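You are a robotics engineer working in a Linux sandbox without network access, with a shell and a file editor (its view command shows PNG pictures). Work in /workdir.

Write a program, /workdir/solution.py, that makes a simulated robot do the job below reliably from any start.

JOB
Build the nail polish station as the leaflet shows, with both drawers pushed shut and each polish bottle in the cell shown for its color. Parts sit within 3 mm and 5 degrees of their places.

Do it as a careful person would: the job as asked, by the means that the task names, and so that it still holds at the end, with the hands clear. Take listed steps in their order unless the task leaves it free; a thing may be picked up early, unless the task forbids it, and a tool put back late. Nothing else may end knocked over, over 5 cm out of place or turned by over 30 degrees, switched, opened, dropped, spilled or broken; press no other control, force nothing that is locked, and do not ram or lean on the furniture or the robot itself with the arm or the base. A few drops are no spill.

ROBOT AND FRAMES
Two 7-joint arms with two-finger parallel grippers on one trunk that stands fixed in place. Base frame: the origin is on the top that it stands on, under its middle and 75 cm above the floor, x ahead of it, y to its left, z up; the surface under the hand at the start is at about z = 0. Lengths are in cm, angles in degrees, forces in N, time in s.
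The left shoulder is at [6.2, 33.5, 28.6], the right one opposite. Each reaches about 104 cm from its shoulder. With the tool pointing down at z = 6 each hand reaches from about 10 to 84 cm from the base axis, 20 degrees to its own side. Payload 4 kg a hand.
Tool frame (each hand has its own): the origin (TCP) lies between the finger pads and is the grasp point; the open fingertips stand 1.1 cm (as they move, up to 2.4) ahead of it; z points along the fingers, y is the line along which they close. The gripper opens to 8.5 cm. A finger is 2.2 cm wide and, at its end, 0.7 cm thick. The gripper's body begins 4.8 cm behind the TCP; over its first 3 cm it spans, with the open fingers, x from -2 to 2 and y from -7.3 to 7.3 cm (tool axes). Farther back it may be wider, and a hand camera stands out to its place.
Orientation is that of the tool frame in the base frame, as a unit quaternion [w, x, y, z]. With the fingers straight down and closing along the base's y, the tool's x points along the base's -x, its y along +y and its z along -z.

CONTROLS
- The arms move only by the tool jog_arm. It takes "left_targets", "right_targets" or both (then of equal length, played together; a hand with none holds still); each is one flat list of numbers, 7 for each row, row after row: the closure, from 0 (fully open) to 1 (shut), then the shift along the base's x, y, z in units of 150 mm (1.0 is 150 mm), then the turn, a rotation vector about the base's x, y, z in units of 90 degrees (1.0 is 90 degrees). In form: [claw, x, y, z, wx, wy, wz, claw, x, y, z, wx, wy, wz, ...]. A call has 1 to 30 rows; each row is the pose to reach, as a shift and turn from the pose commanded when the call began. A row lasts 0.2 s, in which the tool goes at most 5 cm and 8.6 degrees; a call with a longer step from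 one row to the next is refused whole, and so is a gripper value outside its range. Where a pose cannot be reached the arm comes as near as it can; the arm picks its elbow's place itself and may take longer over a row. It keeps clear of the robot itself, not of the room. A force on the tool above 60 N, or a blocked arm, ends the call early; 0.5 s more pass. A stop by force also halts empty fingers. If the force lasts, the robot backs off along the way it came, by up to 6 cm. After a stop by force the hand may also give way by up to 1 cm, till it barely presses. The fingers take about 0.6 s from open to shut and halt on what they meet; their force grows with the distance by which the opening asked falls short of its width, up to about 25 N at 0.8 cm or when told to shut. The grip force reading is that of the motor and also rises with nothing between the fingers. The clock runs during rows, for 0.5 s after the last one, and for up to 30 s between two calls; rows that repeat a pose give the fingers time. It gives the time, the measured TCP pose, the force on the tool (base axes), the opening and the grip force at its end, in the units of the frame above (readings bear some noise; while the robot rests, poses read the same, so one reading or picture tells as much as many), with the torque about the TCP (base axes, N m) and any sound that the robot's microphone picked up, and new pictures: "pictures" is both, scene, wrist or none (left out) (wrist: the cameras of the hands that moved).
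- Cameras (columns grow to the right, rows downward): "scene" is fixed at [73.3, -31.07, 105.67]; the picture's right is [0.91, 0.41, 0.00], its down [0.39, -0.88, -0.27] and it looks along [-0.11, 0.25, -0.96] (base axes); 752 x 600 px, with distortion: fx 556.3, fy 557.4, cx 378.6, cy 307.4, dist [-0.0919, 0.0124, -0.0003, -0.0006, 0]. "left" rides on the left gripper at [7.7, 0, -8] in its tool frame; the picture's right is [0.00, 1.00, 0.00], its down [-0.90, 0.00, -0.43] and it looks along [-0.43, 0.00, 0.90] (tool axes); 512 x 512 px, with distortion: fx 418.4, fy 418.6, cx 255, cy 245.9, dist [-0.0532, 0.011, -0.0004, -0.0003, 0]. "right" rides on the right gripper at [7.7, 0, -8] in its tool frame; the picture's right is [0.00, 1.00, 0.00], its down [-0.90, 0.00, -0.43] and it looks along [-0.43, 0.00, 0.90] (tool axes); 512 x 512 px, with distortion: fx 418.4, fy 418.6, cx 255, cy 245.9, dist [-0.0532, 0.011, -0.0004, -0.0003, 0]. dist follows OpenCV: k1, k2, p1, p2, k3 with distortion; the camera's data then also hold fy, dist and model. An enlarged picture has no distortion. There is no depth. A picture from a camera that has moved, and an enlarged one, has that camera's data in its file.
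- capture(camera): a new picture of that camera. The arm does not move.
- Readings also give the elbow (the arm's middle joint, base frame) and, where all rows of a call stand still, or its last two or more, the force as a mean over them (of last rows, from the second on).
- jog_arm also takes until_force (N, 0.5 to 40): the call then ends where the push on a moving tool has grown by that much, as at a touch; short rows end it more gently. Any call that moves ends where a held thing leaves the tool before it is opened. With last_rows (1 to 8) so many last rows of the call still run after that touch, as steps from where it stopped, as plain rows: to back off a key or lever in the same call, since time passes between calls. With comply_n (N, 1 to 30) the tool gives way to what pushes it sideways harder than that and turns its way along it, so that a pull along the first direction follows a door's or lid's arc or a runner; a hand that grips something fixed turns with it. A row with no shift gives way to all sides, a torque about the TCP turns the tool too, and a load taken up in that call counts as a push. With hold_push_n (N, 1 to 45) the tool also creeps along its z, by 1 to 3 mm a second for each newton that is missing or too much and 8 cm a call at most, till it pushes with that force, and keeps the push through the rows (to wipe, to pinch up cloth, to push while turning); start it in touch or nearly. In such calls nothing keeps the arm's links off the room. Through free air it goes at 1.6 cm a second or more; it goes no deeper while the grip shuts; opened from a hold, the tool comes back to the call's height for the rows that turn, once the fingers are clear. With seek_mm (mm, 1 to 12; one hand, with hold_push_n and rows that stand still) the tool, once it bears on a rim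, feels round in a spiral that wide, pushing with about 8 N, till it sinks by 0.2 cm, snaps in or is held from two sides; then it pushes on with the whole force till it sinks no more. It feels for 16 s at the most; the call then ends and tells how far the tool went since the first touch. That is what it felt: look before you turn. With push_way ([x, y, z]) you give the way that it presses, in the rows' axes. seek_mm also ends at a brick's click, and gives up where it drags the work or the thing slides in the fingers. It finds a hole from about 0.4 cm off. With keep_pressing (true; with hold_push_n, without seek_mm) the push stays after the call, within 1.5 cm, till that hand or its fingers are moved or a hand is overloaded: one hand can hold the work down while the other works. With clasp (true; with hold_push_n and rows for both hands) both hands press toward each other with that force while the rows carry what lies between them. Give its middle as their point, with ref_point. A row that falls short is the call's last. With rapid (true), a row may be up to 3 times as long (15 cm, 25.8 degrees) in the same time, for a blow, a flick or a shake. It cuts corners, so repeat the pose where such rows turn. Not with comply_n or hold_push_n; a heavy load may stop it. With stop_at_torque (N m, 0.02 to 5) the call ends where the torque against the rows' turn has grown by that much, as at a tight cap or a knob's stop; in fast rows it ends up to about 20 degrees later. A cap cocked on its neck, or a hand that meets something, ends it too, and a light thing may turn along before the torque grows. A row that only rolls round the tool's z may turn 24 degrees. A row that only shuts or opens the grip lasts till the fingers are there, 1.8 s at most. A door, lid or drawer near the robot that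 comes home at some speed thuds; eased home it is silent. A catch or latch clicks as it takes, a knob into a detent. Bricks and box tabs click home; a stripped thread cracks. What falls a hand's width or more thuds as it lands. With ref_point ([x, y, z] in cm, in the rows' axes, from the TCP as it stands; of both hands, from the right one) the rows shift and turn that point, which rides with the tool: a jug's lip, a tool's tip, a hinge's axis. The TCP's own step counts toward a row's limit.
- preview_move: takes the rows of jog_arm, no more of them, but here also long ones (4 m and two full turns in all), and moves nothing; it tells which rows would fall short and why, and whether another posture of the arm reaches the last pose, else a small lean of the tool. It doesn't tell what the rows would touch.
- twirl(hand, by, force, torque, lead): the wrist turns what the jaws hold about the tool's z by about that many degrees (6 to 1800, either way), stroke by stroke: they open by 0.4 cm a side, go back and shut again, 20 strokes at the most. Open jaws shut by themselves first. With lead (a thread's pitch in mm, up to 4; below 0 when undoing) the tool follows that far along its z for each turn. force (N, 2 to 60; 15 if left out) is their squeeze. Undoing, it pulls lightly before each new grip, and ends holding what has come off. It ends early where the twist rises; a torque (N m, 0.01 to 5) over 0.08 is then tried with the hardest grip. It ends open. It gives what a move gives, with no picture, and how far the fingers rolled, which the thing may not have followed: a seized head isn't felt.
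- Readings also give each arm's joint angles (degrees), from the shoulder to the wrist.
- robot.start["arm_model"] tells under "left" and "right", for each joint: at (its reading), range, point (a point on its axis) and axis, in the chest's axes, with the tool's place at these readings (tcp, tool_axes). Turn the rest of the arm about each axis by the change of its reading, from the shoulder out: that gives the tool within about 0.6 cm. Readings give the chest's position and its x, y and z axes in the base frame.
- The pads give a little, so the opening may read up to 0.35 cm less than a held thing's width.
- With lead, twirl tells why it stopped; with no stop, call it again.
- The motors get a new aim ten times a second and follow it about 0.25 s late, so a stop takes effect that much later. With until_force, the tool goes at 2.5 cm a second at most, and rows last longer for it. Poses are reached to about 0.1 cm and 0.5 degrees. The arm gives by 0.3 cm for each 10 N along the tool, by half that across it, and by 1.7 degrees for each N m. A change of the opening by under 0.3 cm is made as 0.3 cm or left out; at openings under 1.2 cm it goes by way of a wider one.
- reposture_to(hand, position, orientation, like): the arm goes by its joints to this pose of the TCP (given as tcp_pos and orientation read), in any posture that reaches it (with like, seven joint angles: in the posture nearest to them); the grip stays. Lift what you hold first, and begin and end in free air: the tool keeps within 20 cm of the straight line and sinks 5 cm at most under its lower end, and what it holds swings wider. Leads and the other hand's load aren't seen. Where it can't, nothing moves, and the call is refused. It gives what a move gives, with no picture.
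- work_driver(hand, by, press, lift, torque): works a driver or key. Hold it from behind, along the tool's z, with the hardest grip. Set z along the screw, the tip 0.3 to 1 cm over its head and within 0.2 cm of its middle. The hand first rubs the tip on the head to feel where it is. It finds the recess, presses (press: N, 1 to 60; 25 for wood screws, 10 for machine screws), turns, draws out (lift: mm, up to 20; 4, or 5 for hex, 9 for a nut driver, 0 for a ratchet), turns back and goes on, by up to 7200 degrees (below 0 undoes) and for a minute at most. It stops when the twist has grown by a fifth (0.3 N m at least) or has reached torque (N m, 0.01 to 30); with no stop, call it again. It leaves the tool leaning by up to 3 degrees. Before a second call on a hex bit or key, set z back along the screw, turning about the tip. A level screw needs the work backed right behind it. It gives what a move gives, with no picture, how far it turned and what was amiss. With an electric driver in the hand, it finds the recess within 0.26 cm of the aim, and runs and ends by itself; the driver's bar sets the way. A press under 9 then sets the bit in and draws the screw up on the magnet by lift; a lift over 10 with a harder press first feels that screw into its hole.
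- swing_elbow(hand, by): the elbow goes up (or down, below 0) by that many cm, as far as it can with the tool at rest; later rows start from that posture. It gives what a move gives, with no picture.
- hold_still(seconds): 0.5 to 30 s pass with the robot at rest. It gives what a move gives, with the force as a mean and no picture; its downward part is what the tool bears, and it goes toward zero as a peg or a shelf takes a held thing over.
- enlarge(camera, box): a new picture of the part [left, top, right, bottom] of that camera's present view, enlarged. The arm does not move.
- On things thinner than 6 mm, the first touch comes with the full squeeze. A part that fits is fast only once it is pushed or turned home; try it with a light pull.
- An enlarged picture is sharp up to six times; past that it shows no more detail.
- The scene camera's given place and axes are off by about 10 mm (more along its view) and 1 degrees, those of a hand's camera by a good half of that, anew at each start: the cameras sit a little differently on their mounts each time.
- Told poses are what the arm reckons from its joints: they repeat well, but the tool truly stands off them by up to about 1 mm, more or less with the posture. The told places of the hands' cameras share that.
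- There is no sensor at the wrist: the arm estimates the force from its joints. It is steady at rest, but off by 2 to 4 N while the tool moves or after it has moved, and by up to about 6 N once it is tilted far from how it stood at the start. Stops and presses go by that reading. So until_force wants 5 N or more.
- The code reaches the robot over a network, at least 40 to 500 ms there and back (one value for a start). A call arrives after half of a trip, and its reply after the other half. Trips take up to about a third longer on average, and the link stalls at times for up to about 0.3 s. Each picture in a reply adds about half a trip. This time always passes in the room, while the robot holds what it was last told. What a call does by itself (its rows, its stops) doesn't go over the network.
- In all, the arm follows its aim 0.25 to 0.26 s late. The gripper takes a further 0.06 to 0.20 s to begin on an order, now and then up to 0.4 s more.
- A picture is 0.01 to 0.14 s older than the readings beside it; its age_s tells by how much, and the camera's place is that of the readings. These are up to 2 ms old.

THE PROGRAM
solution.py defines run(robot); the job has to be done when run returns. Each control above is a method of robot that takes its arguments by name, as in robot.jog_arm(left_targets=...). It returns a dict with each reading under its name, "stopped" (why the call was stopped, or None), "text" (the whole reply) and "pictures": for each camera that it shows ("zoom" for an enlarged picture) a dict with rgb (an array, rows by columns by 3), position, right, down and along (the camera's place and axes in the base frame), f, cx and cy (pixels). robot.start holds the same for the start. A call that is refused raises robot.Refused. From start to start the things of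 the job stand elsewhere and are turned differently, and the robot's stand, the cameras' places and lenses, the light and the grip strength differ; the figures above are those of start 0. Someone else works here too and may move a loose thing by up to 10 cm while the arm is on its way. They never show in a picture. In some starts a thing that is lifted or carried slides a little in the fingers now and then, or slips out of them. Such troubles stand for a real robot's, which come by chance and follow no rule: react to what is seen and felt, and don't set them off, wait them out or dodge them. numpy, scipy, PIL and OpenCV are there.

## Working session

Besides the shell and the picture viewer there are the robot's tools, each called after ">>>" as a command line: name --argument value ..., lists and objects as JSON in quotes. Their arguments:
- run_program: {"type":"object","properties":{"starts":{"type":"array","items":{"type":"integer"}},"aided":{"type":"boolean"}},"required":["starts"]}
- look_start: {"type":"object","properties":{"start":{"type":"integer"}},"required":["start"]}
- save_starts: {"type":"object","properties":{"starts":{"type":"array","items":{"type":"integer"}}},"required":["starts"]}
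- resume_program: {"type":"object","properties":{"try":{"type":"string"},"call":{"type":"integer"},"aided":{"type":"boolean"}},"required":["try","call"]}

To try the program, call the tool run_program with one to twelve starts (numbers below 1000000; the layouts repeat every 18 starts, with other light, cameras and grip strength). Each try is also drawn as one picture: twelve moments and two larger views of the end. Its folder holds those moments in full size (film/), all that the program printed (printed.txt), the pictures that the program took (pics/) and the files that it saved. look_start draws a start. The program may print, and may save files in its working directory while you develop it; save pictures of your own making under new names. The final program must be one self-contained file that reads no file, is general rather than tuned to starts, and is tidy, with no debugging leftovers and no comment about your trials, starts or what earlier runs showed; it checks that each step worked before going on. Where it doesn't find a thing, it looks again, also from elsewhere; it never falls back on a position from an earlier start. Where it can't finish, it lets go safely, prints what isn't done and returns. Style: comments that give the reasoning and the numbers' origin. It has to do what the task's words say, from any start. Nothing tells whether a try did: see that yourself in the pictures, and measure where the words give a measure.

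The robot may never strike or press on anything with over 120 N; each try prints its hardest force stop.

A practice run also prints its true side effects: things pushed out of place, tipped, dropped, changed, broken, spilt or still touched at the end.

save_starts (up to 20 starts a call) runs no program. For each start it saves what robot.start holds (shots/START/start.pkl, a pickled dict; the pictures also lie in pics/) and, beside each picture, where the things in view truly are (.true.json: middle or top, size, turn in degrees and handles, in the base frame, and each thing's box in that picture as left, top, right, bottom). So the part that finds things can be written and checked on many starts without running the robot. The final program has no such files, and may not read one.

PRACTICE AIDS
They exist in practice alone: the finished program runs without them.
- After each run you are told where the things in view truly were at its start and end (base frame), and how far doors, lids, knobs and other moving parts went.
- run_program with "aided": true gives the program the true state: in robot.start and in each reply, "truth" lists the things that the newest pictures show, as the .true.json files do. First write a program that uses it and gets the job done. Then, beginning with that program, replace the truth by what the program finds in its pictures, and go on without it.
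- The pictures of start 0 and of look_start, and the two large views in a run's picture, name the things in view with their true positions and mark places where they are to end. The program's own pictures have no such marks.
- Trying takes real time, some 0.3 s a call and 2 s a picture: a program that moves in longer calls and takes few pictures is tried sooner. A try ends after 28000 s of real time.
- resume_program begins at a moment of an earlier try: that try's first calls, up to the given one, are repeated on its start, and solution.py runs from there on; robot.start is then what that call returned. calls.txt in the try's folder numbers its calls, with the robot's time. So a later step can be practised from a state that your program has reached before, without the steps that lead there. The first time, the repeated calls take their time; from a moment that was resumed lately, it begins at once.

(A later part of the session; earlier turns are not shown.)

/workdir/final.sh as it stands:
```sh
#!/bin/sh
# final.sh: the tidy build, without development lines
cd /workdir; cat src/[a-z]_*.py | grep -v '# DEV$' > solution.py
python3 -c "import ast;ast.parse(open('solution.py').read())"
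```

>>> run_program --starts '[3067,2046,3072,2016,3022,3033,2074,3064,3026,2021,2025,2057]'

```text
start 3067: the program ran to its end; ended at 1420 s after 752 calls; force stops 0; side effects: none; picture: runs/054_start3067/film.png
truly, at the start (base frame, cm): station base middle [57.8, -0.5, 0.9], turned -152.0 degrees; short panel middle [81.2, -29.1, 3.1], turned 135.0 degrees; short panel middle [75.5, -23.5, 3.1], turned 135.0 degrees; short panel middle [69.9, -17.8, 3.1], turned 135.0 degrees; long panel middle [68.2, -27.9, 3.1], turned 135.0 degrees; bamboo tray middle [24.9, 7.9, 2.8], turned 135.0 degrees; small drawer middle [38.7, 13.2, 2.7], turned 135.0 degrees; small drawer middle [26.5, 25.6, 2.7], turned 132.0 degrees; long divider middle [65.4, -30.8, 1.9], turned 135.0 degrees; short divider middle [78.3, -26.3, 1.9], turned 135.0 degrees; short divider middle [72.7, -20.6, 1.9], turned 135.0 degrees; short divider middle [67.0, -15.0, 1.9], turned 135.0 degrees; polish bottle middle [78.6, -13.3, 4.8], turned 135.0 degrees; polish bottle middle [27.8, 37.8, 1.7], turned 51.0 degrees; polish bottle middle [43.5, 22.3, 4.4], turned 135.0 degrees; polish bottle middle [88.8, -28.6, 3.6], turned -168.0 degrees
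truly, at the end (base frame, cm): station base middle [58.5, -2.0, 0.9], turned -153.0 degrees; short panel middle [50.7, -6.1, 3.5], turned -153.0 degrees; short panel middle [66.5, 1.8, 3.5], turned -153.0 degrees; short panel middle [58.6, -2.1, 3.5], turned -153.0 degrees; long panel middle [61.0, -7.0, 3.5], turned 27.0 degrees; bamboo tray middle [58.9, -2.6, 7.8], turned -153.0 degrees; small drawer middle [54.3, -3.6, 3.7], turned -153.0 degrees; small drawer middle [62.2, 0.3, 3.7], turned -153.0 degrees; long divider middle [58.4, -1.8, 8.3], turned -153.0 degrees; short divider middle [54.7, -3.7, 8.3], turned -153.0 degrees; short divider middle [58.4, -1.8, 8.3], turned -153.0 degrees; short divider middle [62.2, 0.2, 8.3], turned -153.0 degrees; polish bottle middle [63.2, 2.9, 10.4], turned 132.0 degrees; polish bottle middle [59.4, 1.0, 10.4], turned -97.0 degrees; polish bottle middle [55.6, -0.8, 10.4], turned 71.0 degrees; polish bottle middle [51.9, -2.8, 10.4], turned -171.0 degrees
the right panel: the right arm was stopped: stopped in row 5 (right hand): the held thing left the tool; the commanded pose is now the measured one
the blue bottle: the right arm was stopped: stopped in row 6 (right hand): the held thing left the tool; the commanded pose is now the measured one
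the orange bottle: no grip on the orange bottle suits both where it is and where it goes
DONE real 2626 cpu 293

start 2046: the program ran to its end; ended at 1476 s after 682 calls; force stops 0; side effects: none; picture: runs/054_start2046/film.png
truly, at the start (base frame, cm): station base middle [52.5, -6.0, 0.9], turned -117.0 degrees; short panel middle [81.2, -29.1, 3.1], turned 135.0 degrees; short panel middle [75.5, -23.5, 3.1], turned 135.0 degrees; short panel middle [69.9, -17.8, 3.1], turned 135.0 degrees; long panel middle [68.2, -27.9, 3.1], turned 135.0 degrees; bamboo tray middle [24.2, 7.9, 2.8], turned 136.0 degrees; small drawer middle [37.9, 13.5, 2.7], turned 136.0 degrees; small drawer middle [29.2, 21.8, 2.7], turned 136.0 degrees; long divider middle [65.4, -30.8, 1.9], turned 135.0 degrees; short divider middle [78.3, -26.3, 1.9], turned 135.0 degrees; short divider middle [72.7, -20.6, 1.9], turned 135.0 degrees; short divider middle [67.0, -15.0, 1.9], turned 135.0 degrees; polish bottle middle [78.6, -13.3, 4.8], turned 135.0 degrees; polish bottle middle [35.1, 31.1, 4.4], turned 100.0 degrees; polish bottle middle [42.5, 24.2, 4.4], turned 14.0 degrees; polish bottle middle [92.6, -27.0, 3.6], turned 171.0 degrees
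truly, at the end (base frame, cm): station base middle [52.5, -6.0, 0.9], turned -116.0 degrees; short panel middle [48.8, -13.9, 3.5], turned -116.0 degrees; short panel middle [56.6, 1.8, 3.5], turned -116.0 degrees; short panel middle [52.7, -6.1, 3.5], turned 64.0 degrees; bamboo tray middle [53.3, -6.3, 7.8], turned -116.0 degrees; small drawer middle [54.1, -1.9, 3.7], turned -116.0 degrees; small drawer middle [50.2, -9.8, 3.7], turned -116.0 degrees; long divider middle [52.4, -5.8, 8.3], turned 64.0 degrees; short divider middle [50.5, -9.6, 8.3], turned -116.0 degrees; short divider middle [52.4, -5.8, 8.3], turned -116.0 degrees; short divider middle [54.2, -2.0, 8.3], turned 64.0 degrees; polish bottle middle [53.3, 0.8, 10.4], turned 124.0 degrees; polish bottle middle [51.5, -3.0, 10.4], turned 58.0 degrees; polish bottle middle [49.6, -6.9, 10.4], turned 3.0 degrees; polish bottle middle [47.7, -10.6, 10.4], turned -170.0 degrees; polish bottle middle [57.1, -1.1, 10.4], turned -165.0 degrees
the teal bottle: no grip on the teal bottle suits both where it is and where it goes
DONE real 2736 cpu 288

start 3072: the program ran to its end; ended at 1332 s after 675 calls; force stops 0; side effects: none; picture: runs/054_start3072/film.png
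truly, at the start (base frame, cm): station base middle [52.5, -6.0, 0.9], turned -117.0 degrees; short panel middle [81.2, -29.1, 3.1], turned 135.0 degrees; short panel middle [75.5, -23.5, 3.1], turned 135.0 degrees; short panel middle [69.9, -17.8, 3.1], turned 135.0 degrees; long panel middle [68.2, -27.9, 3.1], turned 135.0 degrees; bamboo tray middle [24.2, 7.9, 2.8], turned 136.0 degrees; small drawer middle [37.9, 13.5, 2.7], turned 136.0 degrees; small drawer middle [29.2, 21.8, 2.7], turned 136.0 degrees; long divider middle [65.4, -30.8, 1.9], turned 135.0 degrees; short divider middle [78.3, -26.3, 1.9], turned 135.0 degrees; short divider middle [72.7, -20.6, 1.9], turned 135.0 degrees; short divider middle [67.0, -15.0, 1.9], turned 135.0 degrees; polish bottle middle [78.6, -13.3, 4.8], turned 135.0 degrees; polish bottle middle [35.1, 31.1, 4.4], turned 100.0 degrees; polish bottle middle [42.5, 24.2, 4.4], turned 14.0 degrees; polish bottle middle [92.6, -27.0, 3.6], turned 171.0 degrees
truly, at the end (base frame, cm): station base middle [52.5, -6.0, 0.9], turned -117.0 degrees; short panel middle [48.7, -13.9, 3.5], turned -116.0 degrees; short panel middle [56.6, 1.8, 3.5], turned -117.0 degrees; short panel middle [52.7, -6.1, 3.5], turned 64.0 degrees; bamboo tray middle [53.2, -6.3, 7.8], turned -116.0 degrees; small drawer middle [54.1, -1.8, 3.7], turned -117.0 degrees; small drawer middle [50.1, -9.7, 3.7], turned -117.0 degrees; long divider middle [52.3, -5.8, 8.3], turned 64.0 degrees; short divider middle [50.5, -9.6, 8.3], turned -116.0 degrees; short divider middle [52.4, -5.8, 8.3], turned -116.0 degrees; short divider middle [54.3, -2.0, 8.3], turned 64.0 degrees; polish bottle middle [53.3, 0.8, 10.4], turned 124.0 degrees; polish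 bottle middle [51.5, -3.0, 10.4], turned 73.0 degrees; polish bottle middle [49.6, -6.8, 10.4], turned 3.0 degrees; polish bottle middle [47.7, -10.5, 10.4], turned -170.0 degrees; polish bottle middle [57.1, -1.0, 10.4], turned -120.0 degrees
the teal bottle: no grip on the teal bottle suits both where it is and where it goes
DONE real 2547 cpu 274

start 2016: the program ran to its end; ended at 1337 s after 688 calls; force stops 0; side effects: none; picture: runs/054_start2016/film.png
truly, at the start (base frame, cm): station base middle [51.5, -2.4, 0.9], turned -82.0 degrees; short panel middle [51.8, -43.0, 3.1], turned 90.0 degrees; short panel middle [51.8, -35.0, 3.1], turned 90.0 degrees; short panel middle [51.8, -27.0, 3.1], turned 90.0 degrees; long panel middle [43.5, -33.0, 3.1], turned 90.0 degrees; bamboo tray middle [38.2, 23.0, 2.8], turned 90.0 degrees; small drawer middle [51.7, 17.0, 2.7], turned 90.0 degrees; small drawer middle [53.0, 36.7, 2.6], turned 6.0 degrees; long divider middle [39.5, -33.0, 1.9], turned 90.0 degrees; short divider middle [51.8, -39.0, 1.9], turned 90.0 degrees; short divider middle [51.8, -31.0, 1.9], turned 90.0 degrees; short divider middle [51.8, -23.0, 1.9], turned 90.0 degrees; polish bottle middle [61.1, -27.3, 4.8], turned -125.0 degrees; polish bottle middle [61.5, 32.0, 4.4], turned 90.0 degrees; polish bottle middle [61.5, 20.0, 4.4], turned 90.0 degrees; polish bottle middle [52.8, -49.7, 3.6], turned -80.0 degrees
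truly, at the end (base frame, cm): station base middle [51.5, -2.4, 0.9], turned -82.0 degrees; short panel middle [50.4, 6.4, 3.5], turned 99.0 degrees; long panel middle [57.0, -1.6, 3.5], turned 98.0 degrees; bamboo tray middle [52.2, -2.2, 7.8], turned -82.0 degrees; long divider middle [51.3, -2.3, 8.3], turned 98.0 degrees; short divider middle [51.9, -6.5, 8.3], turned 98.0 degrees; short divider middle [51.3, -2.3, 8.3], turned 98.0 degrees; short divider middle [50.7, 1.9, 8.3], turned 98.0 degrees; polish bottle middle [48.3, 3.7, 10.4], turned -116.0 degrees; polish bottle middle [48.9, -0.6, 10.4], turned 69.0 degrees; polish bottle middle [49.5, -4.7, 10.4], turned 54.0 degrees; polish bottle middle [50.2, -8.9, 10.4], turned -12.0 degrees; polish bottle middle [52.4, 4.3, 10.4], turned 83.0 degrees; polish bottle middle [53.0, 0.1, 10.4], turned -96.0 degrees; polish bottle middle [53.6, -4.1, 10.4], turned 84.0 degrees; polish bottle middle [54.3, -8.3, 10.4], turned 140.0 degrees
the blue bottle: no grip on the blue bottle suits both where it is and where it goes
DONE real 2552 cpu 267

start 3022: the program ran to its end; ended at 1342 s after 703 calls; force stops 0; side effects: none; picture: runs/054_start3022/film.png
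truly, at the start (base frame, cm): station base middle [54.7, -2.4, 0.9], turned -18.0 degrees; short panel middle [81.2, -29.1, 3.1], turned 135.0 degrees; short panel middle [75.5, -23.5, 3.1], turned 135.0 degrees; short panel middle [69.9, -17.8, 3.1], turned 135.0 degrees; long panel middle [68.2, -27.9, 3.1], turned 135.0 degrees; bamboo tray middle [18.4, 6.8, 2.8], turned 44.0 degrees; small drawer middle [38.7, 13.2, 2.7], turned 135.0 degrees; small drawer middle [30.2, 21.7, 2.7], turned 135.0 degrees; long divider middle [65.4, -30.8, 1.9], turned 135.0 degrees; short divider middle [78.3, -26.3, 1.9], turned 135.0 degrees; short divider middle [72.7, -20.6, 1.9], turned 135.0 degrees; short divider middle [67.0, -15.0, 1.9], turned 135.0 degrees; polish bottle middle [78.6, -13.3, 4.8], turned 135.0 degrees; polish bottle middle [29.6, 39.5, 1.7], turned -130.0 degrees; polish bottle middle [43.5, 22.3, 4.4], turned 135.0 degrees; polish bottle middle [88.0, -35.2, 1.7], turned -137.0 degrees
truly, at the end (base frame, cm): station base middle [54.7, -2.4, 0.9], turned -18.0 degrees; long panel middle [56.5, 2.9, 3.5], turned 162.0 degrees; bamboo tray middle [55.1, -1.8, 7.8], turned -19.0 degrees; long divider middle [54.7, -2.7, 8.3], turned 162.0 degrees; short divider middle [58.8, -4.1, 8.3], turned 161.0 degrees; short divider middle [54.8, -2.7, 8.3], turned 161.0 degrees; short divider middle [50.7, -1.4, 8.3], turned 161.0 degrees; polish bottle middle [48.1, -2.8, 10.4], turned -168.0 degrees; polish bottle middle [52.2, -4.1, 10.4], turned 128.0 degrees; polish bottle middle [56.1, -5.3, 10.4], turned 86.0 degrees; polish bottle middle [60.1, -6.8, 10.4], turned 45.0 degrees; polish bottle middle [49.4, 1.2, 10.4], turned 71.0 degrees; polish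 bottle middle [53.4, -0.1, 10.4], turned 132.0 degrees; polish bottle middle [57.4, -1.4, 10.4], turned 49.0 degrees; polish bottle middle [61.5, -2.8, 10.4], turned 132.0 degrees; small mirror middle [56.6, 2.5, 12.8], turned 161.0 degrees
the orange bottle: no grip on the orange bottle suits both where it is and where it goes
the green bottle: no grip on the green bottle suits both where it is and where it goes
DONE real 2602 cpu 298

start 3033: the program ran to its end; ended at 1493 s after 687 calls; force stops 0; side effects: none; picture: runs/054_start3033/film.png
truly, at the start (base frame, cm): station base middle [59.7, -4.0, 0.9], turned -145.0 degrees; short panel middle [81.2, -29.1, 3.1], turned 135.0 degrees; short panel middle [75.5, -23.5, 3.1], turned 135.0 degrees; short panel middle [69.9, -17.8, 3.1], turned 135.0 degrees; long panel middle [68.2, -27.9, 3.1], turned 135.0 degrees; bamboo tray middle [20.3, 10.8, 2.8], turned 137.0 degrees; small drawer middle [40.1, 12.3, 2.7], turned 56.0 degrees; small drawer middle [30.3, 22.0, 2.7], turned 134.0 degrees; long divider middle [65.4, -30.8, 1.9], turned 135.0 degrees; short divider middle [78.3, -26.3, 1.9], turned 135.0 degrees; short divider middle [72.7, -20.6, 1.9], turned 135.0 degrees; short divider middle [67.0, -15.0, 1.9], turned 135.0 degrees; polish bottle middle [80.7, -12.0, 4.8], turned 127.0 degrees; polish bottle middle [35.2, 31.0, 4.4], turned 134.0 degrees; polish bottle middle [43.9, 25.9, 4.4], turned -140.0 degrees; polish bottle middle [90.1, -22.6, 4.8], turned -168.0 degrees
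truly, at the end (base frame, cm): station base middle [59.7, -4.0, 0.9], turned -145.0 degrees; short panel middle [52.7, -9.1, 3.5], turned -145.0 degrees; short panel middle [67.1, 0.9, 3.5], turned 35.0 degrees; short panel middle [59.9, -4.1, 3.5], turned -145.0 degrees; bamboo tray middle [60.3, -4.5, 7.8], turned -145.0 degrees; small drawer middle [63.1, -1.1, 3.7], turned -145.0 degrees; small drawer middle [55.9, -6.1, 3.7], turned -145.0 degrees; long divider middle [59.8, -3.7, 8.3], turned -145.0 degrees; short divider middle [56.3, -6.2, 8.3], turned -145.0 degrees; short divider middle [59.8, -3.7, 8.3], turned -145.0 degrees; short divider middle [63.2, -1.3, 8.3], turned -145.0 degrees; polish bottle middle [63.8, 1.6, 10.4], turned 118.0 degrees; polish bottle middle [60.3, -0.8, 10.4], turned 124.0 degrees; polish bottle middle [56.9, -3.2, 10.4], turned -135.0 degrees; polish bottle middle [53.4, -5.6, 10.4], turned 167.0 degrees; polish bottle middle [66.2, -1.8, 10.4], turned -112.0 degrees
the long divider: no grip on the long divider suits both where it is and where it goes
DONE real 2694 cpu 261

start 2074: the program ran to its end; ended at 1420 s after 715 calls; force stops 0; side effects: none; picture: runs/054_start2074/film.png
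truly, at the start (base frame, cm): station base middle [48.8, -5.1, 0.9], turned 25.0 degrees; short panel middle [81.2, -29.1, 3.1], turned 135.0 degrees; short panel middle [75.5, -23.5, 3.1], turned 135.0 degrees; short panel middle [69.9, -17.8, 3.1], turned 135.0 degrees; long panel middle [68.2, -27.9, 3.1], turned 135.0 degrees; bamboo tray middle [14.7, 7.8, 2.8], turned -47.0 degrees; small drawer middle [35.3, 11.8, 2.7], turned -101.0 degrees; small drawer middle [24.4, 27.9, 2.5], turned -142.0 degrees; long divider middle [65.4, -30.8, 1.9], turned 135.0 degrees; short divider middle [78.3, -26.3, 1.9], turned 135.0 degrees; short divider middle [72.7, -20.6, 1.9], turned 135.0 degrees; short divider middle [67.0, -15.0, 1.9], turned 135.0 degrees; polish bottle middle [76.7, -9.8, 4.8], turned -130.0 degrees; polish bottle middle [32.2, 32.6, 4.4], turned -41.0 degrees; polish bottle middle [45.4, 23.9, 4.4], turned -152.0 degrees; polish bottle middle [83.7, -34.2, 3.6], turned 99.0 degrees
truly, at the end (base frame, cm): station base middle [47.5, -5.4, 0.9], turned 24.0 degrees; short panel middle [55.5, -1.8, 3.5], turned -156.0 degrees; short panel middle [39.4, -8.8, 3.5], turned -156.0 degrees; short panel middle [47.5, -5.3, 3.5], turned -156.0 degrees; long panel middle [45.3, -0.3, 3.5], turned 24.0 degrees; bamboo tray middle [47.3, -4.8, 7.8], turned 23.0 degrees; small drawer middle [43.7, -7.6, 3.7], turned 24.0 degrees; small drawer middle [51.7, -4.1, 3.7], turned 24.0 degrees; long divider middle [47.7, -5.7, 8.3], turned -157.0 degrees; short divider middle [51.6, -4.0, 8.3], turned -157.0 degrees; short divider middle [47.7, -5.7, 8.3], turned -157.0 degrees; short divider middle [43.8, -7.4, 8.3], turned -157.0 degrees; polish bottle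 middle [42.6, -10.2, 10.4], turned -77.0 degrees; polish bottle middle [46.6, -8.5, 10.4], turned -64.0 degrees; polish bottle middle [50.4, -6.9, 10.4], turned -160.0 degrees; polish bottle middle [54.3, -5.2, 10.4], turned -103.0 degrees
the second drawer: no grip on the drawer suits both where it is and where it goes
the second drawer: the drawer is not shut yet
DONE real 2580 cpu 268

start 3064: the program ran to its end; ended at 1353 s after 697 calls; force stops 0; side effects: none; picture: runs/054_start3064/film.png
truly, at the start (base frame, cm): station base middle [48.8, -5.1, 0.9], turned 25.0 degrees; short panel middle [81.2, -29.1, 3.1], turned 135.0 degrees; short panel middle [75.5, -23.5, 3.1], turned 135.0 degrees; short panel middle [69.9, -17.8, 3.1], turned 135.0 degrees; long panel middle [68.2, -27.9, 3.1], turned 135.0 degrees; bamboo tray middle [14.7, 7.8, 2.8], turned -47.0 degrees; small drawer middle [35.3, 11.8, 2.7], turned -101.0 degrees; small drawer middle [24.4, 27.9, 2.5], turned -142.0 degrees; long divider middle [65.4, -30.8, 1.9], turned 135.0 degrees; short divider middle [78.3, -26.3, 1.9], turned 135.0 degrees; short divider middle [72.7, -20.6, 1.9], turned 135.0 degrees; short divider middle [67.0, -15.0, 1.9], turned 135.0 degrees; polish bottle middle [76.7, -9.8, 4.8], turned -130.0 degrees; polish bottle middle [32.2, 32.6, 4.4], turned -41.0 degrees; polish bottle middle [45.4, 23.9, 4.4], turned -152.0 degrees; polish bottle middle [83.7, -34.2, 3.6], turned 99.0 degrees
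truly, at the end (base frame, cm): station base middle [46.7, -4.3, 0.9], turned 25.0 degrees; short panel middle [54.7, -0.5, 3.5], turned -155.0 degrees; long panel middle [44.4, 0.8, 3.5], turned 25.0 degrees; bamboo tray middle [46.6, -3.7, 7.8], turned 25.0 degrees; small drawer middle [42.9, -6.6, 3.7], turned 25.0 degrees; small drawer middle [50.9, -2.9, 3.7], turned 25.0 degrees; long divider middle [47.0, -4.6, 8.3], turned -155.0 degrees; short divider middle [50.9, -2.8, 8.3], turned -155.0 degrees; short divider middle [47.0, -4.6, 8.3], turned -155.0 degrees; short divider middle [43.1, -6.4, 8.3], turned -155.0 degrees; polish bottle middle [42.2, -9.1, 10.4], turned -75.0 degrees; polish bottle middle [46.0, -7.3, 10.4], turned -61.0 degrees; polish bottle middle [49.8, -5.6, 10.4], turned -158.0 degrees; polish bottle middle [53.7, -3.8, 10.4], turned -100.0 degrees; polish bottle middle [40.4, -5.4, 10.4], turned 143.0 degrees; polish bottle middle [44.2, -3.6, 10.4], turned 13.0 degrees
the second drawer: no grip on the drawer suits both where it is and where it goes
DONE real 2529 cpu 274

start 3026: the program ran to its end; ended at 1400 s after 702 calls; force stops 0; side effects: none; picture: runs/054_start3026/film.png
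truly, at the start (base frame, cm): station base middle [54.3, -3.4, 0.9], turned -165.0 degrees; short panel middle [81.2, -29.1, 3.1], turned 135.0 degrees; short panel middle [75.5, -23.5, 3.1], turned 135.0 degrees; short panel middle [69.9, -17.8, 3.1], turned 135.0 degrees; long panel middle [68.2, -27.9, 3.1], turned 135.0 degrees; bamboo tray middle [18.2, 11.5, 2.8], turned -29.0 degrees; small drawer middle [38.7, 13.2, 2.7], turned 135.0 degrees; small drawer middle [30.2, 21.7, 2.7], turned 135.0 degrees; long divider middle [65.4, -30.8, 1.9], turned 135.0 degrees; short divider middle [78.3, -26.3, 1.9], turned 135.0 degrees; short divider middle [72.7, -20.6, 1.9], turned 135.0 degrees; short divider middle [67.0, -15.0, 1.9], turned 135.0 degrees; polish bottle middle [78.6, -13.3, 4.8], turned 135.0 degrees; polish bottle middle [20.6, 31.2, 1.7], turned 44.0 degrees; polish bottle middle [47.4, 22.5, 4.4], turned 113.0 degrees; polish bottle middle [86.8, -30.1, 3.6], turned 148.0 degrees
truly, at the end (base frame, cm): station base middle [54.3, -3.4, 0.9], turned -165.0 degrees; short panel middle [45.8, -5.8, 3.5], turned -165.0 degrees; short panel middle [62.8, -1.2, 3.5], turned -165.0 degrees; short panel middle [54.3, -3.5, 3.5], turned -165.0 degrees; bamboo tray middle [54.6, -4.0, 7.8], turned -165.0 degrees; small drawer middle [49.9, -4.1, 3.7], turned -165.0 degrees; small drawer middle [58.4, -1.8, 3.7], turned -165.0 degrees; long divider middle [54.3, -3.0, 8.3], turned -165.0 degrees; short divider middle [50.2, -4.1, 8.3], turned -165.0 degrees; short divider middle [54.3, -3.0, 8.3], turned -165.0 degrees; short divider middle [58.4, -2.0, 8.3], turned -165.0 degrees; polish bottle middle [59.9, 0.7, 10.4], turned 179.0 degrees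; polish bottle middle [55.8, -0.5, 10.4], turned -132.0 degrees; polish bottle middle [51.8, -1.6, 10.4], turned 142.0 degrees; polish bottle middle [47.7, -2.6, 10.4], turned 148.0 degrees; polish bottle middle [61.0, -3.5, 10.4], turned -45.0 degrees
the right panel: the right arm was stopped: stopped in row 5 (right hand): the held thing left the tool; the commanded pose is now the measured one
the orange bottle: no grip on the orange bottle suits both where it is and where it goes
DONE real 2592 cpu 267

start 2021: the program ran to its end; ended at 1403 s after 755 calls; force stops 0; side effects: none; picture: runs/054_start2021/film.png
truly, at the start (base frame, cm): station base middle [47.6, -3.5, 0.9], turned 91.0 degrees; short panel middle [51.8, -43.0, 3.1], turned 90.0 degrees; short panel middle [51.8, -35.0, 3.1], turned 90.0 degrees; short panel middle [51.8, -27.0, 3.1], turned 90.0 degrees; long panel middle [43.5, -33.0, 3.1], turned 90.0 degrees; bamboo tray middle [35.7, 32.4, 2.8], turned -102.0 degrees; small drawer middle [51.7, 17.0, 2.7], turned 90.0 degrees; small drawer middle [51.7, 29.0, 2.7], turned 90.0 degrees; long divider middle [39.5, -33.0, 1.9], turned 90.0 degrees; short divider middle [51.8, -39.0, 1.9], turned 90.0 degrees; short divider middle [51.8, -31.0, 1.9], turned 90.0 degrees; short divider middle [51.8, -23.0, 1.9], turned 90.0 degrees; polish bottle middle [61.2, -30.0, 4.8], turned 90.0 degrees; polish bottle middle [64.2, 32.6, 4.4], turned 94.0 degrees; polish bottle middle [59.0, 39.1, 3.6], turned 140.0 degrees; polish bottle middle [61.2, -42.0, 4.8], turned 90.0 degrees
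truly, at the end (base frame, cm): station base middle [47.2, -3.5, 0.9], turned 91.0 degrees; short panel middle [46.9, 5.3, 3.5], turned 91.0 degrees; short panel middle [47.1, -3.5, 3.5], turned 91.0 degrees; bamboo tray middle [46.6, -3.5, 7.8], turned 91.0 degrees; small drawer middle [47.6, 0.9, 3.7], turned 91.0 degrees; small drawer middle [47.8, -7.8, 3.7], turned 91.0 degrees; long divider middle [47.6, -3.5, 8.3], turned 91.0 degrees; short divider middle [47.6, 0.8, 8.3], turned 92.0 degrees; short divider middle [47.6, -3.4, 8.3], turned 91.0 degrees; short divider middle [47.8, -7.7, 8.3], turned 91.0 degrees; polish bottle middle [49.9, -9.7, 10.4], turned 92.0 degrees; polish bottle middle [49.7, -5.5, 10.4], turned 50.0 degrees; polish bottle middle [49.7, -1.4, 10.4], turned 84.0 degrees; polish bottle middle [49.6, 3.0, 10.4], turned 137.0 degrees; polish bottle middle [45.7, -9.9, 10.4], turned -142.0 degrees; polish bottle middle [45.6, -5.6, 10.4], turned 125.0 degrees
the tray: the tray does not sit in its place
the second drawer: no grip on the drawer suits both where it is and where it goes
the blue bottle: no grip on the blue bottle suits both where it is and where it goes
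the yellow bottle: the left arm was stopped: stopped in row 9 (left hand): the held thing left the tool; the commanded pose is now the measured one
DONE real 2688 cpu 303

start 2025: the program ran to its end; ended at 1307 s after 692 calls; force stops 0; side effects: none; picture: runs/054_start2025/film.png
truly, at the start (base frame, cm): station base middle [59.7, -4.0, 0.9], turned -145.0 degrees; short panel middle [81.2, -29.1, 3.1], turned 135.0 degrees; short panel middle [75.5, -23.5, 3.1], turned 135.0 degrees; short panel middle [69.9, -17.8, 3.1], turned 135.0 degrees; long panel middle [68.2, -27.9, 3.1], turned 135.0 degrees; bamboo tray middle [20.3, 10.8, 2.8], turned 137.0 degrees; small drawer middle [40.1, 12.3, 2.7], turned 56.0 degrees; small drawer middle [30.3, 22.0, 2.7], turned 134.0 degrees; long divider middle [65.4, -30.8, 1.9], turned 135.0 degrees; short divider middle [78.3, -26.3, 1.9], turned 135.0 degrees; short divider middle [72.7, -20.6, 1.9], turned 135.0 degrees; short divider middle [67.0, -15.0, 1.9], turned 135.0 degrees; polish bottle middle [80.7, -12.0, 4.8], turned 127.0 degrees; polish bottle middle [35.2, 31.0, 4.4], turned 134.0 degrees; polish bottle middle [43.9, 25.9, 4.4], turned -140.0 degrees; polish bottle middle [90.1, -22.6, 4.8], turned -168.0 degrees
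truly, at the end (base frame, cm): station base middle [59.7, -4.0, 0.9], turned -145.0 degrees; short panel middle [52.6, -9.1, 3.5], turned -145.0 degrees; short panel middle [67.1, 1.0, 3.5], turned 35.0 degrees; short panel middle [59.8, -4.1, 3.5], turned -145.0 degrees; bamboo tray middle [60.2, -4.5, 7.8], turned -145.0 degrees; small drawer middle [63.2, -1.1, 3.7], turned -145.0 degrees; small drawer middle [55.9, -6.1, 3.7], turned -145.0 degrees; long divider middle [59.7, -3.7, 8.3], turned -145.0 degrees; short divider middle [56.2, -6.1, 8.3], turned -145.0 degrees; short divider middle [59.7, -3.7, 8.3], turned -145.0 degrees; short divider middle [63.1, -1.2, 8.3], turned -145.0 degrees; polish bottle middle [63.7, 1.7, 10.4], turned 102.0 degrees; polish bottle middle [60.2, -0.8, 10.4], turned 139.0 degrees; polish bottle middle [56.8, -3.2, 10.4], turned -120.0 degrees; polish bottle middle [53.3, -5.5, 10.4], turned 167.0 degrees; polish bottle middle [66.1, -1.7, 10.4], turned -113.0 degrees
the long divider: no grip on the long divider suits both where it is and where it goes
DONE real 2503 cpu 265

start 2057: the program ran to its end; ended at 1376 s after 707 calls; force stops 0; side effects: none; picture: runs/054_start2057/film.png
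truly, at the start (base frame, cm): station base middle [47.6, -3.5, 0.9], turned 91.0 degrees; short panel middle [51.8, -43.0, 3.1], turned 90.0 degrees; short panel middle [51.8, -35.0, 3.1], turned 90.0 degrees; short panel middle [51.8, -27.0, 3.1], turned 90.0 degrees; long panel middle [43.5, -33.0, 3.1], turned 90.0 degrees; bamboo tray middle [35.7, 32.4, 2.8], turned -102.0 degrees; small drawer middle [51.7, 17.0, 2.7], turned 90.0 degrees; small drawer middle [51.7, 29.0, 2.7], turned 90.0 degrees; long divider middle [39.5, -33.0, 1.9], turned 90.0 degrees; short divider middle [51.8, -39.0, 1.9], turned 90.0 degrees; short divider middle [51.8, -31.0, 1.9], turned 90.0 degrees; short divider middle [51.8, -23.0, 1.9], turned 90.0 degrees; polish bottle middle [61.2, -30.0, 4.8], turned 90.0 degrees; polish bottle middle [64.2, 32.6, 4.4], turned 94.0 degrees; polish bottle middle [59.0, 39.1, 3.6], turned 140.0 degrees; polish bottle middle [61.2, -42.0, 4.8], turned 90.0 degrees
truly, at the end (base frame, cm): station base middle [47.4, -3.5, 0.9], turned 91.0 degrees; short panel middle [47.1, 5.3, 3.5], turned 91.0 degrees; short panel middle [47.4, -12.3, 3.5], turned 91.0 degrees; short panel middle [47.3, -3.5, 3.5], turned 91.0 degrees; bamboo tray middle [46.8, -3.5, 7.8], turned 91.0 degrees; small drawer middle [47.8, 0.9, 3.7], turned 91.0 degrees; small drawer middle [48.0, -7.9, 3.7], turned 91.0 degrees; long divider middle [47.8, -3.5, 8.3], turned 91.0 degrees; short divider middle [47.8, 0.7, 8.3], turned 90.0 degrees; short divider middle [47.8, -3.5, 8.3], turned 91.0 degrees; short divider middle [47.8, -7.7, 8.3], turned 91.0 degrees; polish bottle middle [49.9, -9.8, 10.4], turned 151.0 degrees; polish bottle middle [49.9, -5.5,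 10.4], turned 50.0 degrees; polish bottle middle [49.8, -1.4, 10.4], turned 126.0 degrees; polish bottle middle [49.8, 2.8, 10.4], turned -164.0 degrees; polish bottle middle [45.7, -9.9, 10.4], turned -157.0 degrees
the second drawer: no grip on the drawer suits both where it is and where it goes
DONE real 2719 cpu 309
```

```bash
cd /workdir; ls runs/054_start2074 runs/054_start2074/film; for s in 2074 2021; do grep -n "trouble  " runs/054_start$s/trace.txt | grep -v CK | cut -c1-150; done; grep -n "pushed\| shut " runs/054_start2074/trace.txt | cut -c1-200; grep -n "verify tray\|home tray\|lower tray" runs/054_start2021/trace.txt | cut -c1-160; for d in runs/054_*; do echo $d $(grep " rack rack" $d/trace.txt | cut -d' ' -f6-); done
```

```text
runs/054_start2074:
calls.txt
ck_108.pkl
ck_123.pkl
ck_138.pkl
ck_153.pkl
ck_169.pkl
ck_184.pkl
ck_202.pkl
ck_217.pkl
ck_233.pkl
ck_255.pkl
ck_256.pkl
ck_273.pkl
ck_297.pkl
ck_320.pkl
ck_333.pkl
ck_348.pkl
ck_363.pkl
ck_379.pkl
ck_394.pkl
ck_406.pkl
ck_421.pkl
ck_433.pkl
ck_448.pkl
ck_463.pkl
ck_474.pkl
ck_492.pkl
ck_503.pkl
ck_522.pkl
ck_53.pkl
ck_533.pkl
ck_546.pkl
ck_557.pkl
ck_573.pkl
ck_584.pkl
ck_601.pkl
ck_612.pkl
ck_630.pkl
ck_641.pkl
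ck_66.pkl
ck_661.pkl
ck_672.pkl
ck_689.pkl
ck_704.pkl
ck_713.pkl
ck_81.pkl
ck_95.pkl
film
film.png
pics
printed.txt
solution.py
tr
trace.txt

runs/054_start2074/film:
00_0s.png
01_61s.png
02_127s.png
03_240s.png
04_362s.png
05_520s.png
06_682s.png
07_789s.png
08_893s.png
09_1056s.png
10_1248s.png
11_1420s.png
236:236 c256 t516 trouble  no grip on the drawer suits both where it is and where it goes
284:284 c320 t639 trouble  the drawer is not shut yet
201:201 c195 t391 trouble  the tray does not sit in its place
257:257 c271 t526 trouble  no grip on the drawer suits both where it is and where it goes
456:456 c486 t896 trouble  no grip on the blue bottle suits both where it is and where it goes
639:639 c655 t1186 trouble  the left arm was stopped: stopped in row 9 (left hand): the held thing left the tool; the commanded pose is now the measur
232:232 c251 t513 pushed drawer [-0.13 0.06 -0.03 -0.01 -0.17 -0] [-2.1 1.6 -0.2] stopped in row 16 (right hand): the force on the tool changed by as much as was asked; the commanded pose now lies on 
234:234 c255 t516 shut drawer -0.1 0.0
281:281 c315 t636 pushed drawer [-0.12 0.1 -0.05 -0.05 -0.67 0.57] [0.9 -6.3 -1.3] None
283:283 c319 t639 shut drawer 0.06 0.0
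284:284 c320 t639 trouble  the drawer is not shut yet
287:287 c329 t665 pushed drawer [-0.35 0.05 -0.08 -0.01 0.05 0.1] [-1.5 -0.4 0.1] stopped in row 7 (right hand): the force on the tool changed by as much as was asked; the commanded pose now lies on t
289:289 c333 t668 shut drawer -0.06 0.0
193:193 c188 t386 lower tray 0.0 0.05 [-1.6 1.8 4.9]
197:197 c190 t386 home tray 0.1 0.05 [0.04 0.06 -0.1 0.08 -0.45 -0.12]
198:198 c194 t391 verify tray 0.08 0.2 [0.03 0.04 -0.03 -0.05 -0.23 -0.14]
218:218 c225 t456 lower tray 0.0 0.02 [-0.6 -1.4 4.6]
222:222 c227 t456 home tray 0.08 0.03 [-0 -0 -0.08 -0.65 0.28 0.17]
223:223 c231 t461 verify tray 0.07 0.0 [-0.04 0.03 -0.09 -0.64 0.12 0.04]
runs/054_start2016 [0.39 0.32 0.9 0.25 0.21 0.23 0.27 0.25]
runs/054_start2021 [0.93 0.28 0.38 0.35 0.26 0.28 0.32 0.33]
runs/054_start2025 [0.93 0.32 0.42 0.4 0.39 0.36 0.39 0.24]
runs/054_start2046 [0.91 0.32 0.42 0.39 0.38 0.29 0.45 0.46]
runs/054_start2057 [0.91 0.34 0.45 0.36 0.44 0.38 0.41 0.46]
runs/054_start2074 [0.9 0.35 0.32 0.34 0.35 0.32 0.33 0.38]
runs/054_start3022 [0.38 0.36 0.86 0.3 0.28 0.31 0.16 0.11]
runs/054_start3026 [0.86 0.28 0.39 0.38 0.38 0.42 0.3 0.28]
runs/054_start3033 [0.92 0.32 0.4 0.34 0.33 0.33 0.46 0.45]
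runs/054_start3064 [0.84 0.22 0.26 0.21 0.33 0.32 0.32 0.33]
runs/054_start3067 [0.43 0.41 0.87 0.29 0.27 0.36 0.13 0.19]
runs/054_start3072 [0.48 0.42 0.86 0.29 0.34 0.24 0.29 0.35]
```

View /workdir/runs/054_start2074/film.png

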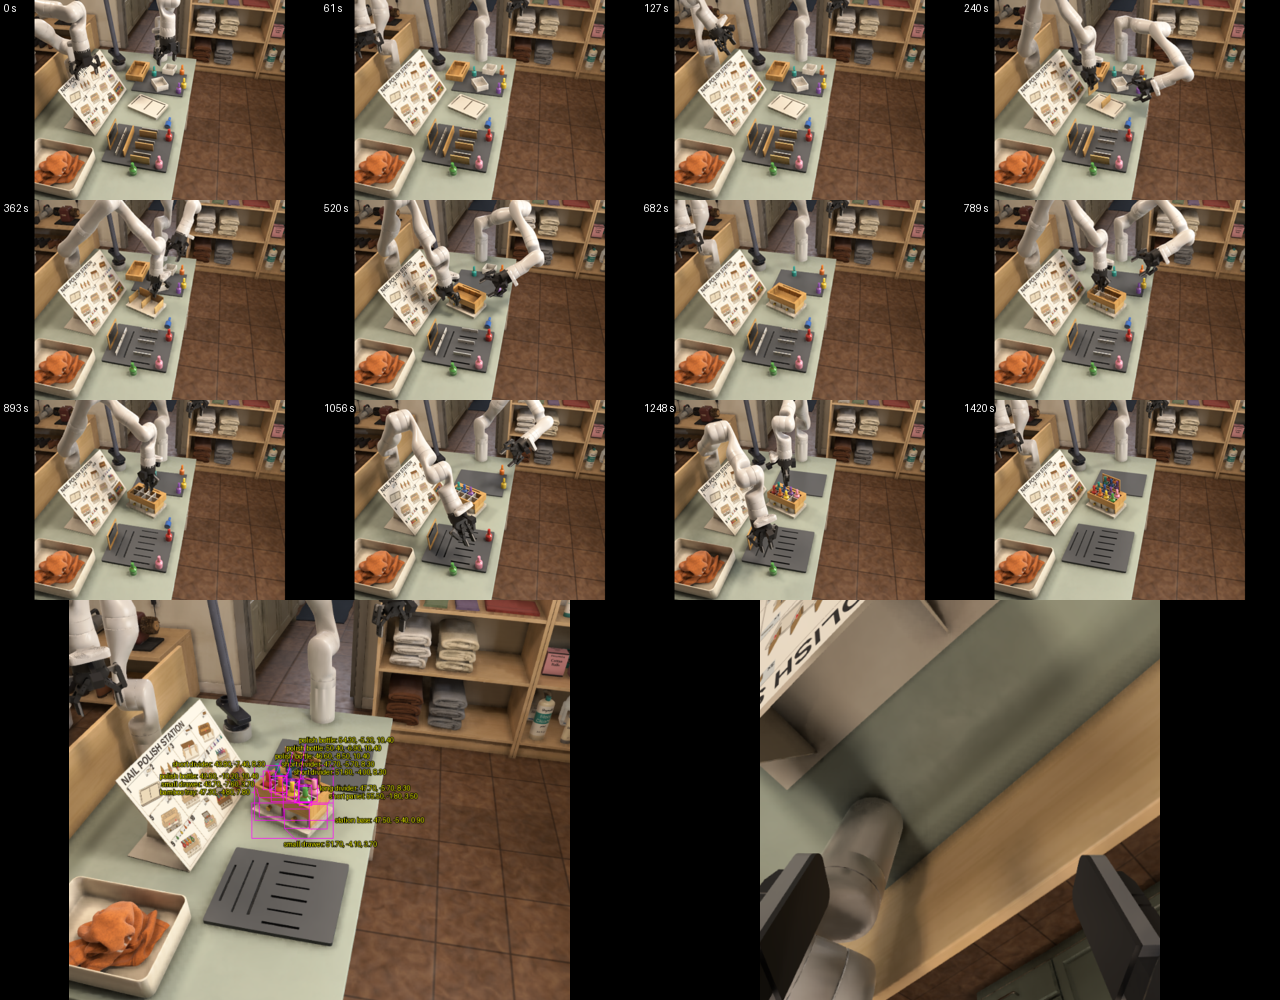

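```bash
cd /workdir; ./final.sh; wc -l solution.py; awk 'length>120' solution.py; python3 lint.py | grep -v "^unused\|^spacing"; python3 lint.py | head -20; grep -n -i "TRACE\|checkpoint\|FUMBLE\|JOB\b\|open(\|pickle\|truth\|# DEV\|trial\|earlier run\|start [0-9]" solution.py | cut -c1-150; sed -n 1,45p solution.py; tail -12 solution.py
```

```text
2905 solution.py
unused __init__ 325 angles
unused moves 594 ranges
unused box_points 731 spacing
unused spheres 810 share
unused __init__ 1008 post
unused standing 1027 but
unused viewpoints 1170 elevations
unused sweep 1218 flat
unused sweep 1218 seen
unused in_sight 1295 grow
unused floor_at 1480 x
unused floor_at 1480 y
unused floor_at 1480 margin
unused find_rack 1572 sight
unused wall_grips 1797 width
unused wall_grips 1797 tilts
unused plate_grips 1806 bite
unused plate_grips 1806 height
unused pinches 1841 height
unused twins 1866 pose
1486:    def lies_open(self, thing):
1731:        if self.lies_open(plate):       # from so far off, it may seem to lie up to 4 mm inside the ground
1943:        options, grips = [], GRIPS[thing.shape] + (pinches(thing) if self.lies_open(thing) else [])
1954:                                & (np.trace(relative, axis1=2, axis2=3) > 2 + 2 * np.cos(np.radians(25))))
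2223:        if self.lies_open(thing) and grip not in GRIPS[thing.shape]:
2508:        elif not (self.use_another(thing) or self.lies_open(thing) and self.shove(thing) or self.stand_up(thing)):
"""Builds the nail polish station from its kit, in the leaflet's order.

The kit's parts have known shapes, so each is found by fitting its edges to the pictures. One hand carries
a part while its own camera and the other hand's measure the part against its seat. The last centimetre
goes by touch, and once the fingers have let go the cameras check that the part is down. After a mishap
the program finds out anew where things are, and takes up the first step that isn't done.

The classes build on one another: Room moves the arms, Looker aims the cameras, Surveyor finds things,
Planner chooses grips, Handler moves things, Mender sorts out mishaps, and Builder follows the leaflet.
"""

import collections
import functools
import itertools

import cv2
import numpy as np
from scipy.optimize import least_squares
from scipy.spatial.distance import cdist
from scipy.spatial.transform import Rotation

# --------------------------------------------------------------------------
# Poses. All are 4 x 4 matrices; lengths are in cm and angles in degrees.
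# --------------------------------------------------------------------------

UP = np.array([0.0, 0.0, 1.0])


def shift(x=0.0, y=0.0, z=0.0):
    pose = np.eye(4)
    pose[:3, 3] = x, y, z
    return pose


def turn(axis, degrees):
    """A turn about the axis 'x', 'y' or 'z'."""
    i = 'xyz'.index(axis)
    j, k = (i + 1) % 3, (i + 2) % 3
    pose = np.eye(4)
    pose[j, j] = pose[k, k] = np.cos(np.radians(degrees))
    pose[k, j] = np.sin(np.radians(degrees))
    pose[j, k] = -pose[k, j]
    return pose


        if out < -0.45 or not stopped and max(brass(view, self.base.pose @ seat).mean() for view in views) < 0.2:
            drawer.seat = seat @ shift(0, min(out, 0) - 1)
            raise Trouble('the drawer is not shut yet')
        drawer.seat = seat


def run(robot):
    builder = Builder(robot)
    try:
        builder.build()
    finally:
        builder.finish()
```

```bash
cd /workdir; cp solution.py final_v1.py; md5sum solution.py; ls runs shots | grep -c "50[01][0-9]"
```

```text
de6cb552dac32d9549c7efcee0345ff9  solution.py
0
```

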